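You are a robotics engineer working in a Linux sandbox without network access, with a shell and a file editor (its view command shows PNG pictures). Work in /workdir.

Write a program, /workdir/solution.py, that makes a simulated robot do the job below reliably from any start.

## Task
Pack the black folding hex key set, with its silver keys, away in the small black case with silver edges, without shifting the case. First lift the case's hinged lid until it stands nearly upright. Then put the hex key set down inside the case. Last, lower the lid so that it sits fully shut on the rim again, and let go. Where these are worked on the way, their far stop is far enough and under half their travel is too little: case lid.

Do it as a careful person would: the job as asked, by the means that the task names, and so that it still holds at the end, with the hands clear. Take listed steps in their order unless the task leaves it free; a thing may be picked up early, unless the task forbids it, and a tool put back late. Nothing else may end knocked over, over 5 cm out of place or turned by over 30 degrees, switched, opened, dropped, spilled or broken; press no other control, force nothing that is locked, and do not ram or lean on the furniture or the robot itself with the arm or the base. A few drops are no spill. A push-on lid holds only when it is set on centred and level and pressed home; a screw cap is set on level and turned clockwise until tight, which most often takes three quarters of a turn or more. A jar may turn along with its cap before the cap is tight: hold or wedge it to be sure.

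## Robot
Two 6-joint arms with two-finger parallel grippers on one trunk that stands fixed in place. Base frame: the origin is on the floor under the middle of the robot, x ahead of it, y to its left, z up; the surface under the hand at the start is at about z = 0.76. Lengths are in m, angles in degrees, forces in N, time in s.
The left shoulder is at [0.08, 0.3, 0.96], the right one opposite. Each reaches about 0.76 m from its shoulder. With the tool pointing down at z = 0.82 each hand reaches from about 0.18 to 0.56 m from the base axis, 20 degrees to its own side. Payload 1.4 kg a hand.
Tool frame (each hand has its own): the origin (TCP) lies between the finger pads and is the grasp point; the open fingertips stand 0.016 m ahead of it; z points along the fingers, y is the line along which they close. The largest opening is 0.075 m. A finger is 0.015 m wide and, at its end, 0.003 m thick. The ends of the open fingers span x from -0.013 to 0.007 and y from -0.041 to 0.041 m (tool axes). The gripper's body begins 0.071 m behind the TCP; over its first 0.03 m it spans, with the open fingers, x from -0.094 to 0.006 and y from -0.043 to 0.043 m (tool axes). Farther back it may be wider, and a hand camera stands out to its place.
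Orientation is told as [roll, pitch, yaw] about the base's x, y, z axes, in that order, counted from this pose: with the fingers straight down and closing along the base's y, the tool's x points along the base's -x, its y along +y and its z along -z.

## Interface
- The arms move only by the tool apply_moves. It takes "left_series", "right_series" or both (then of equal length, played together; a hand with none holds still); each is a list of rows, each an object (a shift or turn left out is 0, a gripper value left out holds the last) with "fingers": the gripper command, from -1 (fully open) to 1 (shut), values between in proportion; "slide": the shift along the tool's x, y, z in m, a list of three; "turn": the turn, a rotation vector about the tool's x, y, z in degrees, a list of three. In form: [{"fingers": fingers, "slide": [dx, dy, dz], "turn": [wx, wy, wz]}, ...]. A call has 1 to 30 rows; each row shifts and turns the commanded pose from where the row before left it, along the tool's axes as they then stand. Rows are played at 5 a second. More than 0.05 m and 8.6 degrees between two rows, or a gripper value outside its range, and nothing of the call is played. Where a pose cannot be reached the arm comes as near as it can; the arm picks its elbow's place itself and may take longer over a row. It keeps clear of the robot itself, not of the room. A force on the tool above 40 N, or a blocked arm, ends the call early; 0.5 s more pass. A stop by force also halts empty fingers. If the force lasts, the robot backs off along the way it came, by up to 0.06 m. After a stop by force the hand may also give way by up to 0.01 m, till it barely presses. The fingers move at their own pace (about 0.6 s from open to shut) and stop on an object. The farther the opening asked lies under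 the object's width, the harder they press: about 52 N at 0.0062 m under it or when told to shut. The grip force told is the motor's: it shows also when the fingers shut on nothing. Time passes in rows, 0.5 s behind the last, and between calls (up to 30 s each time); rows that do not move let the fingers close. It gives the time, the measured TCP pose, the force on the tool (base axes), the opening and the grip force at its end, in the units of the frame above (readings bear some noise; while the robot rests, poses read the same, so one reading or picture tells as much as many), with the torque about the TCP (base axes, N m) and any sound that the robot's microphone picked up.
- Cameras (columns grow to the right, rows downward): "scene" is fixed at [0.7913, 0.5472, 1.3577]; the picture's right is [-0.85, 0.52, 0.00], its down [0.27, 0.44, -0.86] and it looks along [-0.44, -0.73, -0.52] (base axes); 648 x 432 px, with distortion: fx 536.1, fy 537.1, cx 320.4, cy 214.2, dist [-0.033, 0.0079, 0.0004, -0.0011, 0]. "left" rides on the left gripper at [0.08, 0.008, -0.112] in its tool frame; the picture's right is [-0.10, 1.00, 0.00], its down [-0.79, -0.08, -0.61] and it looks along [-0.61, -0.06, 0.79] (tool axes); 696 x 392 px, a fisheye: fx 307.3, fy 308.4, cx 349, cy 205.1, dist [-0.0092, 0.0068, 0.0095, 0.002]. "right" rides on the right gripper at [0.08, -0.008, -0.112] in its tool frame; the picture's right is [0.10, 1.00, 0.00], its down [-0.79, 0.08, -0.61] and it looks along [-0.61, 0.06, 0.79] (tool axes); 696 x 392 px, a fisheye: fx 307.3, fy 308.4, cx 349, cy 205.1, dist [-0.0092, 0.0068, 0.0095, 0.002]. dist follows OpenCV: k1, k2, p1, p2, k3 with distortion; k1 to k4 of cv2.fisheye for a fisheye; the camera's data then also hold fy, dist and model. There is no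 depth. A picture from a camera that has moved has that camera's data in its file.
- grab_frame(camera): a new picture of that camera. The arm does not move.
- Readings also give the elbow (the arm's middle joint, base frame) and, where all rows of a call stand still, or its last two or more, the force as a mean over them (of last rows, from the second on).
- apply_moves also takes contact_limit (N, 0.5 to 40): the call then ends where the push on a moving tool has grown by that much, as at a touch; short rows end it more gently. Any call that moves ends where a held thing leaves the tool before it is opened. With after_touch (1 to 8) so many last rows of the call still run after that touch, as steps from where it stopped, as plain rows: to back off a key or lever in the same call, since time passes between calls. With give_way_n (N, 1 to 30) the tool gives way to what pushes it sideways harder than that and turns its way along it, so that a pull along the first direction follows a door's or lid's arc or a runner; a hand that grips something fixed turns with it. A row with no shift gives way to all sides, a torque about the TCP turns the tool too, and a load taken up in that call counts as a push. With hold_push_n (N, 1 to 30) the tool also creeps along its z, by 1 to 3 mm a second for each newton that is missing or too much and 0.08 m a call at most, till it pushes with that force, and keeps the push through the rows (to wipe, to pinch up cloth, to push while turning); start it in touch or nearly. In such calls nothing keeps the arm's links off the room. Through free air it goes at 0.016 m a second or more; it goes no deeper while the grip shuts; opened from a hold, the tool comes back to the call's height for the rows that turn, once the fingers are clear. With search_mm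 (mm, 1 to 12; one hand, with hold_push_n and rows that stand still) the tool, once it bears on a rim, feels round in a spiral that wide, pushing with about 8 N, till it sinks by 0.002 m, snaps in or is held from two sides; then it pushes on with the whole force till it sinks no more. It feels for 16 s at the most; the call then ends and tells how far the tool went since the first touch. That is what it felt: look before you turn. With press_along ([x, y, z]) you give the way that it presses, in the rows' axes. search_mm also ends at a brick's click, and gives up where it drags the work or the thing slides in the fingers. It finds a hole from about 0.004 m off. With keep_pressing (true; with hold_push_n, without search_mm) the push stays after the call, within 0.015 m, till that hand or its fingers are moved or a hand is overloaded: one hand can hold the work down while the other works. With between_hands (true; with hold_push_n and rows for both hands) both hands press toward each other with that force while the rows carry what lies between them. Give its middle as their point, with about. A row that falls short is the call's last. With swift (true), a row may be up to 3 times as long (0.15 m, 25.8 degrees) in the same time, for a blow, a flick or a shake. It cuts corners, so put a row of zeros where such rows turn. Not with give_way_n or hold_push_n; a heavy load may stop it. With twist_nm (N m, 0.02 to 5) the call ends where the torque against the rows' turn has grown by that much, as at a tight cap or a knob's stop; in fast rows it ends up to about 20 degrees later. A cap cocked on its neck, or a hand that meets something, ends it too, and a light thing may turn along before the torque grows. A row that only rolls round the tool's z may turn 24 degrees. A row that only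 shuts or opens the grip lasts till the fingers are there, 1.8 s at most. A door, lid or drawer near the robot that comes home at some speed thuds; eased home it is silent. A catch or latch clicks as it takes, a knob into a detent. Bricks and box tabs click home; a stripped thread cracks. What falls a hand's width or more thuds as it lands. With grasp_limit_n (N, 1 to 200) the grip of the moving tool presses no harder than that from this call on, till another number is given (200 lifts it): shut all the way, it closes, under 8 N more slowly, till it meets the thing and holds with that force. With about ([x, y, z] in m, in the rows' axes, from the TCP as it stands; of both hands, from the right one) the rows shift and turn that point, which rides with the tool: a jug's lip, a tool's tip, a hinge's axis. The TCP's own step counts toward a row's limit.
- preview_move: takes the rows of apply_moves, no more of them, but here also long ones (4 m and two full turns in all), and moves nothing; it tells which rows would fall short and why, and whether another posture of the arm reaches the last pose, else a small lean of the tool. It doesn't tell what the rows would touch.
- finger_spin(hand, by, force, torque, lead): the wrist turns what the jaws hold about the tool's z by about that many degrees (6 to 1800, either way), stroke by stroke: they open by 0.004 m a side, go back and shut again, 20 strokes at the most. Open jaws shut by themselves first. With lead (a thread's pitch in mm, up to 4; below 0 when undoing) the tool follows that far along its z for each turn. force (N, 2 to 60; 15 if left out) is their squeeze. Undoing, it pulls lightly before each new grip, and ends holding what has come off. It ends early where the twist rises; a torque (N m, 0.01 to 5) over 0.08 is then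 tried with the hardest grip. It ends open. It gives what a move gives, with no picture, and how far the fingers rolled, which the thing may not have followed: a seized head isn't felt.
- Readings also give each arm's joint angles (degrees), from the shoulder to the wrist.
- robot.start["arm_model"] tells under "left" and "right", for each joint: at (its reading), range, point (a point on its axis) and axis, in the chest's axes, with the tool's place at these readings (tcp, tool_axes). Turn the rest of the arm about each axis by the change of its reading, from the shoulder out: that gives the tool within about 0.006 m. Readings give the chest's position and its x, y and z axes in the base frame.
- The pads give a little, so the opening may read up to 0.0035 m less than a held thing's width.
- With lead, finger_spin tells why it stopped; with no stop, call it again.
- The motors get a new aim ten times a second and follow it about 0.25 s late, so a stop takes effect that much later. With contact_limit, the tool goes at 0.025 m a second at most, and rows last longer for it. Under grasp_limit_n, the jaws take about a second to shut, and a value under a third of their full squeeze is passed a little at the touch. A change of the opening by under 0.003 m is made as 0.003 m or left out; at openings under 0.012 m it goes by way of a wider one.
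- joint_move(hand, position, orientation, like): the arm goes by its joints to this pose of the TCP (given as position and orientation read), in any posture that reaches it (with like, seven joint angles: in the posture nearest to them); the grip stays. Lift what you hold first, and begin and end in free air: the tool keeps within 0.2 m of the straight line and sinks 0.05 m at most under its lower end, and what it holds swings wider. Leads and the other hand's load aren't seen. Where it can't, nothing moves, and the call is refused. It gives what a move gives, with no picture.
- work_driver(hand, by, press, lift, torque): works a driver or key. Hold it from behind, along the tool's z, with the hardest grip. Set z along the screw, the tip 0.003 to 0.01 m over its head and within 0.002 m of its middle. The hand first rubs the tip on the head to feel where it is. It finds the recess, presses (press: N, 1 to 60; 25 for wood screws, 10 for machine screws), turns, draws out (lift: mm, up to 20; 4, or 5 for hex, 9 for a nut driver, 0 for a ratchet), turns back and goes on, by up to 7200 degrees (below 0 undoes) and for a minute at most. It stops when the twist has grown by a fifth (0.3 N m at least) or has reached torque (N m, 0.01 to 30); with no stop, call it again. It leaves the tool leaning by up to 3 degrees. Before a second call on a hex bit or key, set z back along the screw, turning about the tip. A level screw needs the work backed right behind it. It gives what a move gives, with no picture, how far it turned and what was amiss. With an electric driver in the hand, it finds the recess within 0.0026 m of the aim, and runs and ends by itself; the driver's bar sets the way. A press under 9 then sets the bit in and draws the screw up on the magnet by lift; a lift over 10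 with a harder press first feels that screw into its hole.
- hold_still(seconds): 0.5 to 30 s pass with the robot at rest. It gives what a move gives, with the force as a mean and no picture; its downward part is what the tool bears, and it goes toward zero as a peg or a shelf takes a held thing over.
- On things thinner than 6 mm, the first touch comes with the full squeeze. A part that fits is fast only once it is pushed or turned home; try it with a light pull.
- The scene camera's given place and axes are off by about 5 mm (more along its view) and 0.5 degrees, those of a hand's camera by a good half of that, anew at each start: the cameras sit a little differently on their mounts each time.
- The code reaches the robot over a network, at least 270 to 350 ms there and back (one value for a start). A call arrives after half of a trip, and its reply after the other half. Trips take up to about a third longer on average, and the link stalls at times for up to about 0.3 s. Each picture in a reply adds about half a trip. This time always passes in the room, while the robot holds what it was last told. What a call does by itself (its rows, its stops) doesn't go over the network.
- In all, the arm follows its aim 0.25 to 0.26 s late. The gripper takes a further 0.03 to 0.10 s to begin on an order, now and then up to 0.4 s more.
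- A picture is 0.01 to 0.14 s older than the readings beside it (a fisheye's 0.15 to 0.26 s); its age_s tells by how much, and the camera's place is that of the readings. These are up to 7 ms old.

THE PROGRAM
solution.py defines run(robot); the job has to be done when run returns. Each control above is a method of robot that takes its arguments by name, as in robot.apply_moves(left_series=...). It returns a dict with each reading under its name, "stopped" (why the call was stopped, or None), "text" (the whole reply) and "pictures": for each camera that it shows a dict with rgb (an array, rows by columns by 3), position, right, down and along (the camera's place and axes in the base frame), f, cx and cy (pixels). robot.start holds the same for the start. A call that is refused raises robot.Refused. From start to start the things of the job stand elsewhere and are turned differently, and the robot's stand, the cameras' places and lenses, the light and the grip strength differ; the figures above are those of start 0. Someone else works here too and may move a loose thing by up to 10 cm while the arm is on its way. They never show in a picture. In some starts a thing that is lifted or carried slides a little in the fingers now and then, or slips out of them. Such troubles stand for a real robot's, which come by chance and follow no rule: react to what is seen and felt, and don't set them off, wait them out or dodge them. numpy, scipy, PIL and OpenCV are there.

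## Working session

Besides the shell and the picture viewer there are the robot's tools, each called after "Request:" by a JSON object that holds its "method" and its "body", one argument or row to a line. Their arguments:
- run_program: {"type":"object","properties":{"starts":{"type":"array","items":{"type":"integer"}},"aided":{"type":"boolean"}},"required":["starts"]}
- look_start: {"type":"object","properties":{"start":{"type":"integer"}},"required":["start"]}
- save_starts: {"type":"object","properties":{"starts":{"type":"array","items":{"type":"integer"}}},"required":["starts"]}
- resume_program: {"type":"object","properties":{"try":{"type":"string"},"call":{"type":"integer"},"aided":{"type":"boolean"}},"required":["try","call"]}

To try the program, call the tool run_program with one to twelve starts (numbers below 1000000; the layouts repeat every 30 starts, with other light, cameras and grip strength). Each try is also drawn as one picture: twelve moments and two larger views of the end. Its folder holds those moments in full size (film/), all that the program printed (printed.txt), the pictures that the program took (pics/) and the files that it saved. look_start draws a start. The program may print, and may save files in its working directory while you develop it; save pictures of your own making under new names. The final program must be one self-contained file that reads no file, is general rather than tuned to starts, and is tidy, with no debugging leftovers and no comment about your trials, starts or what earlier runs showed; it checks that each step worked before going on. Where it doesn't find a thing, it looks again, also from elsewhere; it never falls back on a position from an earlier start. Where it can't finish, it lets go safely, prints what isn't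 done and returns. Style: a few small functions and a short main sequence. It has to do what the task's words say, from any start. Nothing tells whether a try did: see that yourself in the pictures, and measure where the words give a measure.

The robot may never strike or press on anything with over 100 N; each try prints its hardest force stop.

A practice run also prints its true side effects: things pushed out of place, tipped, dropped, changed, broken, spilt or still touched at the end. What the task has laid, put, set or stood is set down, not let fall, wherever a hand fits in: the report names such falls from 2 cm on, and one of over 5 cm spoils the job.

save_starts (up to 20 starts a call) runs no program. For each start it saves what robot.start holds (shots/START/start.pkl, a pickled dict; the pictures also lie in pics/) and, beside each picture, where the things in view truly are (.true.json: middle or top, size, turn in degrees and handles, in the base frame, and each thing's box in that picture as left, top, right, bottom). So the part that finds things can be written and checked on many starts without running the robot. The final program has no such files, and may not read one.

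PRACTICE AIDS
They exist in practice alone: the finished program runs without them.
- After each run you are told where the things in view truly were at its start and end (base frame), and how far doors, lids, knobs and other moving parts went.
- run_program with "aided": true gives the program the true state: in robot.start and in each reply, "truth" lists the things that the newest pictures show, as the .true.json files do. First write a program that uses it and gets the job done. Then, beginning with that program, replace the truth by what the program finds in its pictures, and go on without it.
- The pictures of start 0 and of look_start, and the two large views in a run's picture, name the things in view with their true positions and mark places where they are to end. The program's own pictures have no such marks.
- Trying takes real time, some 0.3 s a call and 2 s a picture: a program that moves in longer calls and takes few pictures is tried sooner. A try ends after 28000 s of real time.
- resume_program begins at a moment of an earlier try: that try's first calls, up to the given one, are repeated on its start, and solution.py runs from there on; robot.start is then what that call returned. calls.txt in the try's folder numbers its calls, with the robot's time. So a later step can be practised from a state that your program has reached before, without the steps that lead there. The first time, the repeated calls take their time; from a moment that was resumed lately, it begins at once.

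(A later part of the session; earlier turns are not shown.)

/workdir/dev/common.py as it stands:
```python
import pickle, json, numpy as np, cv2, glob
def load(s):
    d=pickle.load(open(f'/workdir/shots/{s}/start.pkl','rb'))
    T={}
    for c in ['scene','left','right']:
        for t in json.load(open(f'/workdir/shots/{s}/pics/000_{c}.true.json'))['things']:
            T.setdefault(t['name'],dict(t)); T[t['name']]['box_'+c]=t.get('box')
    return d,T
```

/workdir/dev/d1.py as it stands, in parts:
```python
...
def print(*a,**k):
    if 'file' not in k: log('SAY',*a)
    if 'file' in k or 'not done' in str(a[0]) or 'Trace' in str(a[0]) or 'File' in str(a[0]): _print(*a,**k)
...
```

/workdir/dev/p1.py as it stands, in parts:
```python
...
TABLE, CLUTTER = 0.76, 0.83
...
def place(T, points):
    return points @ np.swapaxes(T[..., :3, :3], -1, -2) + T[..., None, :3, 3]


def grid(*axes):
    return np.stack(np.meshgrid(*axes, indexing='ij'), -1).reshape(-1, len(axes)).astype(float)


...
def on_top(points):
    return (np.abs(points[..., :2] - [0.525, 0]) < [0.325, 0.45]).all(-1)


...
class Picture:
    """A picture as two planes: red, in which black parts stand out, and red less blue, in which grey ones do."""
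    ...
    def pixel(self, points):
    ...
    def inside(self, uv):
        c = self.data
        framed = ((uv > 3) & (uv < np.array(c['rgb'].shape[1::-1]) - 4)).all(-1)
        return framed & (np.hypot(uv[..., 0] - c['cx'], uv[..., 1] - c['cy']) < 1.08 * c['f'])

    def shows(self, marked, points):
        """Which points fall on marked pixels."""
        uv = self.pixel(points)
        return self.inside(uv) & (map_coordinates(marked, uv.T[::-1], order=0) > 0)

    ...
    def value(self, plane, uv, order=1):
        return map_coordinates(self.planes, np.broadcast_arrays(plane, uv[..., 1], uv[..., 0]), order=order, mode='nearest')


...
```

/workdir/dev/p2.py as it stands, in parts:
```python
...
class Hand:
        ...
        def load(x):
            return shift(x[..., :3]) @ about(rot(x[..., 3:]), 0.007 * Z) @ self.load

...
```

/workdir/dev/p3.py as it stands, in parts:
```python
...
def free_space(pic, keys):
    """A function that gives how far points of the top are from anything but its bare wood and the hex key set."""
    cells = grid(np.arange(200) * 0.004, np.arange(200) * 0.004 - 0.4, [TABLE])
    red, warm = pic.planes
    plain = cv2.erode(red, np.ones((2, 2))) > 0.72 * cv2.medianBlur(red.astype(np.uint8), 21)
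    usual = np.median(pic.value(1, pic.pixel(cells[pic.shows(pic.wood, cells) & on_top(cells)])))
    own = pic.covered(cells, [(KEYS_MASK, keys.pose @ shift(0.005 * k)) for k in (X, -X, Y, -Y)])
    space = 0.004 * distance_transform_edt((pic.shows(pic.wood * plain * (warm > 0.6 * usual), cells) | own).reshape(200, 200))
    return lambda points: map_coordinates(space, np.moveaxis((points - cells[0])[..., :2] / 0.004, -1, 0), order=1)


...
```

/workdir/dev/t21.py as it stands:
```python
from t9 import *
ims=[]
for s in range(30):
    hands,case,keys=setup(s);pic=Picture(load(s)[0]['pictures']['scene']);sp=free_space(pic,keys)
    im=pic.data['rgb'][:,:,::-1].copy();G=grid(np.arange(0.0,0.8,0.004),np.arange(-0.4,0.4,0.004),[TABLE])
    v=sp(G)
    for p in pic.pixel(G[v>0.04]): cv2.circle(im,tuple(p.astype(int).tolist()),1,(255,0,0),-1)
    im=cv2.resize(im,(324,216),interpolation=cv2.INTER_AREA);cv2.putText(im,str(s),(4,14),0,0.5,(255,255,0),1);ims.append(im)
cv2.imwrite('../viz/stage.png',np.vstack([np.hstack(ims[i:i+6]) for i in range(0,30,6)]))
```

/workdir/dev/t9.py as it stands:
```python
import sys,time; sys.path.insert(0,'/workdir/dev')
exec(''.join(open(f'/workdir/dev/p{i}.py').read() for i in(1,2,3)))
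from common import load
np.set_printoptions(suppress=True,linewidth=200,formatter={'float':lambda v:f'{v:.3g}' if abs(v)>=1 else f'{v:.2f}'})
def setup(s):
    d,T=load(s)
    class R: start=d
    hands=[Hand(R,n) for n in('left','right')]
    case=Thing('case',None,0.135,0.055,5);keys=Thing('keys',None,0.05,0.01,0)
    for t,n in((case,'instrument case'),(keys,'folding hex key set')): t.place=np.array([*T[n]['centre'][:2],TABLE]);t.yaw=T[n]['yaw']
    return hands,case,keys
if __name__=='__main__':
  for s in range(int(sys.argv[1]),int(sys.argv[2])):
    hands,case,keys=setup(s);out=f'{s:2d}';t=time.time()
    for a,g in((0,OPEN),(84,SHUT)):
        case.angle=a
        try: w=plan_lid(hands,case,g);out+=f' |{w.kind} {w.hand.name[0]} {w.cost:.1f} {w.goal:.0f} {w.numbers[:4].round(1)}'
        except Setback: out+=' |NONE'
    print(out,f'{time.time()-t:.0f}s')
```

View /workdir/viz/stage.png

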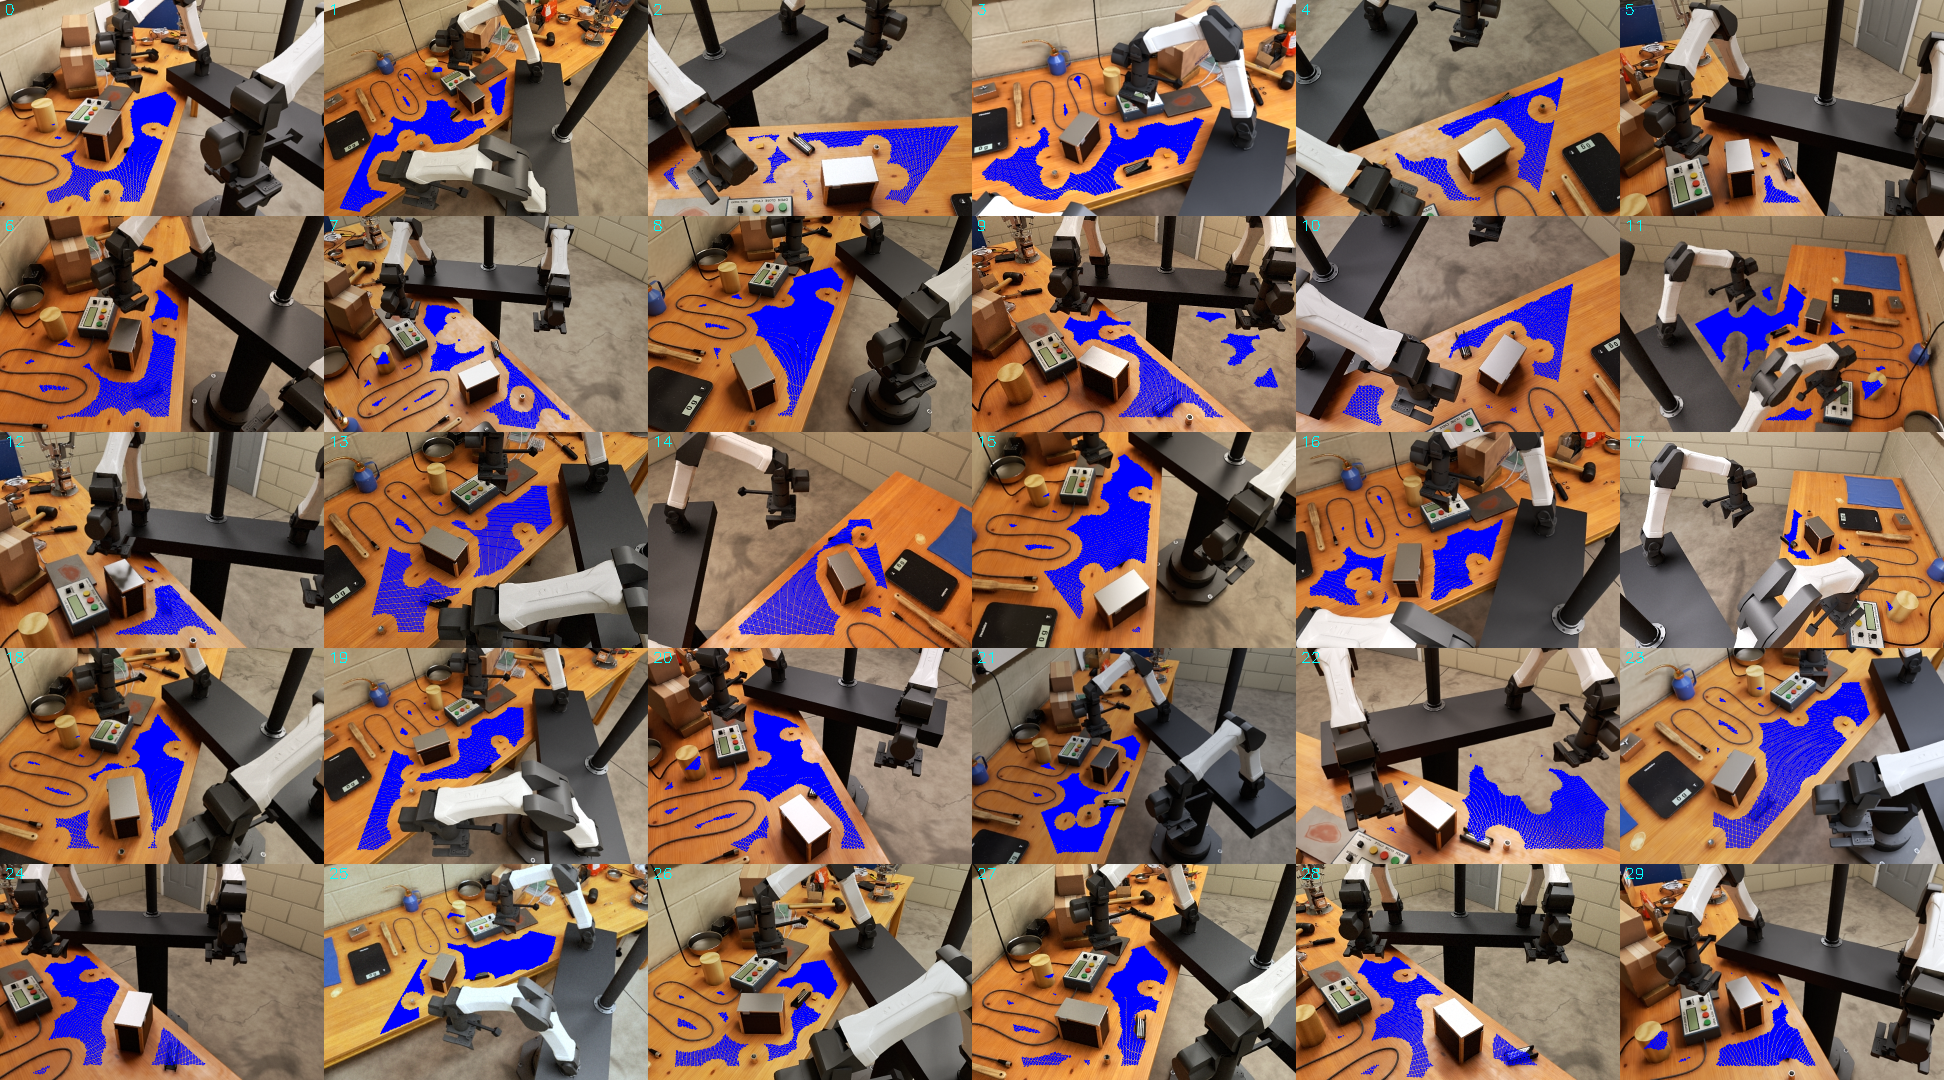

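```bash
cd /workdir/dev; export OMP_NUM_THREADS=1 OPENBLAS_NUM_THREADS=1
python3 - <<'E'
s=open('p3.py').read()
s=s.replace("usual = np.median(pic.value(1, pic.pixel(cells[pic.shows(pic.wood, cells) & on_top(cells)])))","usual = np.quantile(warm, 0.97)")
s=s.replace("(warm > 0.6 * usual)","(warm > 0.5 * usual)")
open('p3.py','w').write(s)
E
python3 t21.py
cat > t22.py <<'E'
from t9 import *
for s in range(30):
    hands,case,keys=setup(s);pic=Picture(load(s)[0]['pictures']['scene']);red,warm=pic.planes
    u=np.quantile(warm,0.97)
    G=grid(np.arange(0.05,0.18,0.004),np.arange(-0.15,0.15,0.004),[TABLE]);uv=pic.pixel(G);m=pic.inside(uv)
    print(s,f'usual {u:.0f} floor {np.quantile(pic.value(1,uv[m]),0.9)/u if m.any() else 0:.2f}',keys.place[:2],case.place[:2],end=' | ' if s%2==0 else '\n')
E
python3 t22.py
```

```text
0 usual 153 floor 0.22 [0.49 -0.08] [0.58 -0.16] | 1 usual 166 floor 0.21 [0.46 -0.08] [0.38 -0.17]
2 usual 145 floor 0.24 [0.44 -0.04] [0.64 -0.07] | 3 usual 174 floor 0.12 [0.35 -0.11] [0.56 -0.10]
4 usual 144 floor 0.18 [0.61 0.18] [0.61 -0.06] | 5 usual 133 floor 0.27 [0.27 -0.05] [0.37 -0.17]
6 usual 156 floor 0.33 [0.54 -0.05] [0.50 -0.21] | 7 usual 129 floor 0.24 [0.46 0.10] [0.67 0.06]
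8 usual 150 floor 0.29 [0.55 -0.02] [0.73 0.06] | 9 usual 148 floor 0.38 [0.66 0.04] [0.61 -0.16]
10 usual 149 floor 0.19 [0.47 -0.07] [0.61 -0.12] | 11 usual 155 floor 0.06 [0.53 0.11] [0.71 0.05]
12 usual 137 floor 0.24 [0.38 -0.12] [0.39 -0.25] | 13 usual 149 floor 0.24 [0.61 0.12] [0.59 -0.03]
14 usual 176 floor 0.32 [0.67 0.28] [0.65 0.07] | 15 usual 159 floor 0.33 [0.56 0.03] [0.68 0.18]
16 usual 160 floor 0.18 [0.31 -0.09] [0.44 -0.03] | 17 usual 157 floor 0.00 [0.60 0.12] [0.71 0.03]
18 usual 148 floor 0.27 [0.39 -0.06] [0.53 0.02] | 19 usual 160 floor 0.08 [0.40 -0.01] [0.60 -0.07]
20 usual 150 floor 0.25 [0.50 0.08] [0.68 0.12] | 21 usual 117 floor 0.04 [0.51 0.02] [0.47 -0.17]
22 usual 130 floor 0.36 [0.51 -0.04] [0.43 -0.16] | 23 usual 139 floor 0.12 [0.65 0.17] [0.73 0.08]
24 usual 132 floor 0.30 [0.71 0.15] [0.64 0.03] | 25 usual 141 floor 0.04 [0.50 -0.04] [0.65 0.03]
26 usual 148 floor 0.11 [0.36 -0.17] [0.51 -0.10] | 27 usual 165 floor 0.23 [0.44 -0.01] [0.60 -0.07]
28 usual 142 floor 0.26 [0.72 0.21] [0.68 0.03] | 29 usual 143 floor 0.25 [0.44 0.01] [0.37 -0.18]
```

View /workdir/viz/stage.png

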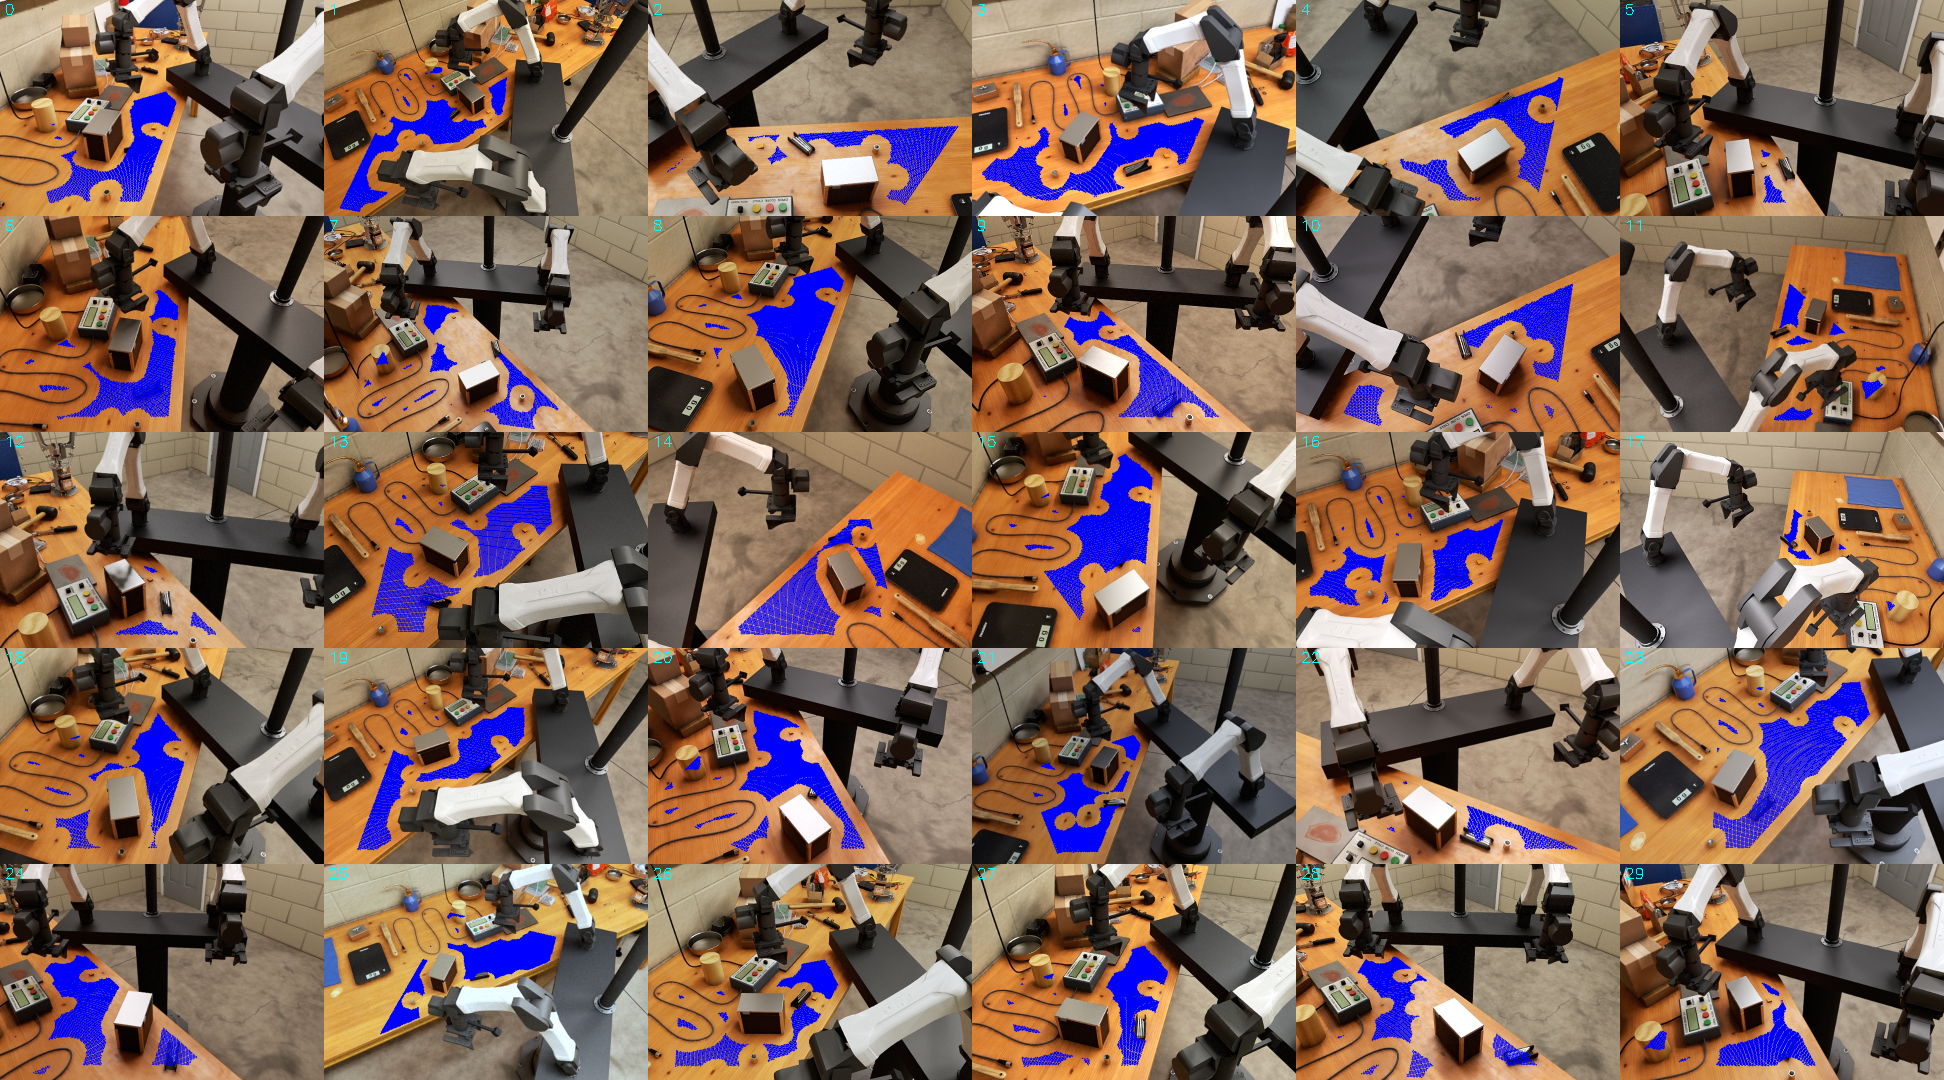

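```bash
cd /workdir; cat dev/tiles.py; for s in 0 9 25 29; do echo == $s; grep -n "grip 0.039" -A14 runs/017_start$s/log.txt | cut -c1-170 | head -16; done; ls runs/017_start29/pics | head -50 | tr '\n' ' '
```

```text
# tiles.py out run:call run:call ...
import sys,re,cv2,numpy as np
ims=[]
for a in sys.argv[2:]:
    r,ns=a.split(':');V=cv2.imread(f'/workdir/runs/{r}/views.png');k=0;want=ns.split(',')
    for l in open(f'/workdir/runs/{r}/log.txt'):
        m=re.match(r'\[(\d+)\] ([lr] \w+.*? q\d|search .* \[)',l)
        if m:
            if m[1] in want: ims.append(V[k//6*320:k//6*320+320,k%6*320:k%6*320+320])
            k+=1
n=min(5,len(ims))
while len(ims)%n: ims.append(ims[0]*0)
cv2.imwrite(f'/workdir/viz/{sys.argv[1]}.png',np.vstack([np.hstack(ims[i:i+n]) for i in range(0,len(ims),n)]))
== 0
85:[87] r grip 0.039 {} -> 0.0386 lid 86 case [2.1 -0.7 0.0] y1 hex [-14.1 4.5 15.0] y2 t0
86-[88]   move [0.9 -1.3 -17.9] 38.6 [10.5 3.1 1.7] lid 86 case [2.1 -0.7 0.0] y1 hex [-14.1 4.5 15.0] y2 t0
87-[90] REFUSED joint_move it found no way there; nothing moved
88-[92] TEXT ["right hand out of reach, approached as far as the arm can: row 9 (row 9: the arm would meet the robot's body; short by 0.006 m and 1.0 degrees)"]
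89-[92] SAY putting the hex key set in: the arm fell short
90-[93] r travel [0.0 -48.0 118.0 48.0 0.0 0.0] [0.2 -0.2 0.6 0.5 0.1 -0.1]
91-[94] search hex key set 0 q0.56 [503.4 -330.2 760.0 295.3 -0.0 -0.0 0.1 0.0]
92-[94] search hex key set 90 q0.45 [654.1 -308.0 760.0 -87.3 -0.0 0.0 0.0 90.0]
93-[94] search hex key set -90 q0.53 [649.6 -310.3 760.0 100.0 0.1 -0.0 -0.0 -90.0]
94-[94] search hex key set 180 q0.76 [511.3 -280.0 760.0 45.3 0.0 -0.0 0.0 180.0]
95-[94] pickplan left 107.2 [-32.5 9.9 -1.0 -22.0 182.3 50.2 139.5 11.1 -5.2]
96-[94] pickplan right 11.4 [-37.0 -45.6 0.3 13.0 181.2 34.6 163.5 11.6 -3.2]
97-[95] r grip 0.075 {} -> 0.0745 lid 86 case [2.1 -0.7 0.0] y1 hex [-14.1 4.5 15.0] y2 t0
98-[96] r travel [-4.0 25.0 81.0 45.0 18.0 -48.0] [0.2 -0.6 0.7 0.6 -0.2 0.1]
99-[97] r hex  12 q0.29 [0.27] [4.8 -56.1 -3.9 -0.8 -0.3 -0.0 -0.2 0.0] a0.0 lid 86 case [2.1 -0.7 0.0] y1 hex [-14.1 4.5 15.0] y2 t0
== 9
87:[90] l grip 0.039 {} -> 0.0387 lid 84 case [-3.7 19.1 0.0] y3 hex [-15.5 -9.9 15.0] y1 t0
88-[91]   move [0.8 -3.5 1.1] 38.7 [-6.4 6.1 -1.8] lid 84 case [-3.7 19.1 0.0] y3 hex [-15.5 -9.9 15.0] y1 t0
89-[92] r travel [0.0 -48.0 118.0 48.0 0.0 0.0] [-0.3 -0.2 -0.4 0.3 0.4 0.0]
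90-[93] search hex key set 0 q0.40 [556.6 -325.4 760.1 -69.4 -0.0 0.1 -0.0 0.0]
91-[93] search hex key set 90 q0.44 [339.3 -49.2 760.0 -175.5 -0.0 0.0 0.0 90.0]
92-[93] search hex key set -90 q0.40 [419.8 41.7 760.0 175.8 0.0 0.0 0.0 -90.0]
93-[93] search hex key set 180 q0.32 [568.7 -312.9 760.1 135.3 -0.0 0.1 -0.0 180.0]
94-[93] plan push right 0.0 -3.0 [4.7 37.6 -28.5 -0.0 0.0 0.0]
95-[94] r grip 0.075 {} -> 0.075 lid 84 case [-3.7 19.1 0.0] y3 hex [-15.5 -9.9 15.0] y1 t0
96-[95] r travel [18.0 10.0 88.0 30.0 -3.0 -29.0] [-0.2 -0.6 0.6 0.2 0.3 0.2]
97-[96] r case 12 q0.82 [0.81] [-7.2 7.8 -10.5 3.5 -0.4 -1.0 0.5 43.1] a83.1 lid 84 case [-3.7 19.1 0.0] y3 hex [-15.5 -9.9 15.0] y1 t0
98-[97] r grip 0 {} -> 0.0 lid 84 case [-3.7 19.1 0.0] y3 hex [-15.5 -9.9 15.0] y1 t0
99-[98] r travel [17.0 13.0 98.0 16.0 -2.0 96.0] [0.2 -0.6 -0.4 0.4 -0.0 0.1]
100-[99]   move [-0.9 -1.7 -4.6] 0.0 [-7.1 -1.7 -0.6] lid 84 case [-3.7 19.1 0.0] y3 hex [-15.5 -9.9 15.0] y1 t0
101-[100] r case 3 q0.79 [] [0.6 0.1 -0.6 -0.2 0.0 -0.4 -0.1 -1.2] a81.9 lid 84 case [-3.7 19.1 0.0] y3 hex [-15.5 -9.9 15.0] y1 t0
== 25
131:[134] l grip 0.039 {} -> 0.0388 lid 88 case [-3.1 2.9 0.0] y-5 hex [5.5 -14.5 52.0] y-93 t79
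132-[135]   move [6.1 0.8 5.4] 38.8 [-12.2 3.0 -1.8] lid 88 case [-3.1 2.9 0.0] y-5 hex [5.5 -14.5 52.0] y-90 t79
133-[138] r travel [0.0 -48.0 118.0 48.0 0.0 0.0] [0.1 0.3 -0.9 1.5 0.6 -0.4]
134-[139] search hex key set 0 q0.54 [638.4 54.0 760.0 257.9 -0.0 -0.1 0.0 0.0]
135-[139] search hex key set 90 q0.00 [676.0 -71.8 760.0 65.8 0.0 0.0 0.0 90.0]
136-[139] search hex key set -90 q0.86 [612.3 24.4 760.1 263.4 -0.2 -0.1 0.0 -90.0]
137-[139] search hex key set 180 q0.00 [680.3 -76.0 760.0 245.9 0.0 0.0 0.0 180.0]
138-[139] pickplan left 48.6 [-37.0 -37.3 -0.1 14.5 158.1 36.4 -28.7 14.9 -6.6]
139-[139] pickplan right 59.8 [-24.7 32.6 -0.6 16.9 177.7 46.7 -87.6 -9.3 -18.6]
140-[140] l grip 0.075 {} -> 0.0748 lid 88 case [-3.1 2.9 0.0] y-5 hex [5.5 -14.5 52.0] y-90 t79
141-[141] l travel [-20.0 39.0 45.0 55.0 -7.0 -73.0] [0.2 -0.5 1.1 -1.2 0.2 0.3]
142-[142] l hex  12 q0.00 [0.0] [30.6 -23.9 17.3 0.0 0.3 -0.0 -0.5 0.0] a0.0 lid 88 case [-3.1 2.9 0.0] y-5 hex [5.5 -14.5 52.0] y-90 t79
143-[143] r travel [0.0 -48.0 118.0 48.0 0.0 0.0] [0.1 0.3 -0.9 1.5 0.6 -0.4]
144-[144] search hex key set 0 q0.53 [637.3 53.1 760.0 440.9 -0.0 -0.1 0.0 0.0]
145-[144] search hex key set 90 q0.00 [693.0 -33.5 760.0 86.1 0.0 0.0 0.0 90.0]
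== 29
85:[90] r grip 0.039 {} -> 0.0386 lid 88 case [-2.0 -4.0 0.0] y1 hex [-2.3 8.2 15.0] y9 t0
86-[91]   move [1.1 -0.6 2.3] 38.6 [-0.3 1.0 -1.5] lid 88 case [-2.0 -4.0 0.0] y1 hex [-2.3 8.2 15.0] y9 t0
87-[92] r travel [0.0 -48.0 118.0 48.0 0.0 0.0] [0.2 0.1 -0.7 0.6 0.2 -0.3]
88-[93] search hex key set 0 q0.38 [495.8 -247.7 760.0 -48.4 0.0 -0.0 0.0 0.0]
89-[93] search hex key set 90 q0.51 [498.9 -244.7 760.1 -45.0 -0.0 0.0 -0.0 90.0]
90-[93] search hex key set -90 q0.46 [499.5 -245.3 760.1 135.2 -0.1 0.0 0.0 -90.0]
91-[93] search hex key set 180 q0.48 [497.3 -247.8 760.1 133.2 -0.0 0.0 0.0 180.0]
92-[93] plan push left 0.0 -3.0 [-5.6 52.2 57.9 0.0 1.0 0.0]
93-[93] l grip 0.075 {} -> 0.075 lid 88 case [-2.0 -4.0 0.0] y1 hex [-2.3 8.2 15.0] y9 t0
94-[94] l travel [-62.0 14.0 81.0 35.0 2.0 56.0] [-0.1 -0.6 0.2 0.1 -0.0 -0.5]
95-[95] l case 12 q0.83 [0.83] [-4.2 -8.2 5.4 0.9 -3.9 -2.3 1.8 16.1] a86.1 lid 88 case [-2.0 -4.0 0.0] y1 hex [-2.3 8.2 15.0] y9 t0
96-[96] l grip 0 {} -> 0.0 lid 88 case [-2.0 -4.0 0.0] y1 hex [-2.3 8.2 15.0] y9 t0
97-[97] l travel [-67.0 14.0 97.0 9.0 2.0 57.0] [0.3 0.0 -0.7 0.7 -0.1 -0.2]
98-[98]   move [-1.7 1.4 -4.3] 0.0 [-2.9 3.6 -0.4] lid 88 case [-2.0 -4.0 0.0] y1 hex [-2.3 8.2 15.0] y9 t0
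99-[99] l case 3 q0.80 [] [0.6 -1.9 1.9 0.0 -0.3 0.2 -0.1 -1.2] a84.8 lid 88 case [-2.0 -4.0 0.0] y1 hex [-2.3 8.2 15.0] y9 t0
000_left.json 000_left.png 000_right.json 000_right.png 000_scene.json 000_scene.png 003_scene.json 003_scene.png 004_scene.json 004_scene.png 007_right.json 007_right.png 012_right.json 012_right.png 014_right.json 014_right.png 035_right.json 035_right.png 041_right.json 041_right.png 049_right.json 049_right.png 051_right.json 051_right.png 066_right.json 066_right.png 072_right.json 072_right.png 081_right.json 081_right.png 084_right.json 084_right.png 089_right.json 089_right.png 094_right.json 094_right.png 095_right.json 095_right.png 102_right.json 102_right.png 103_right.json 103_right.png 105_right.json 105_right.png 106_right.json 106_right.png 116_scene.json 116_scene.png 119_left.json 119_left.png 
```

```bash
cd /workdir; python3 - <<'E'
import cv2,numpy as np,glob
ims=[]
for r,f in (('29','119_left'),('9',None)):
    fs=sorted(glob.glob(f'runs/017_start{r}/pics/*.png'))
    i=[k for k,x in enumerate(fs) if 'scene' in x][-1]
    ims+= [cv2.imread(fs[i+1])]
    print(fs[i+1])
im=np.hstack(ims);cv2.imwrite('viz/a.png',(255*(im/255.)**0.6).astype(np.uint8))
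E
```

```text
runs/017_start29/pics/119_left.png
runs/017_start9/pics/118_right.png
```

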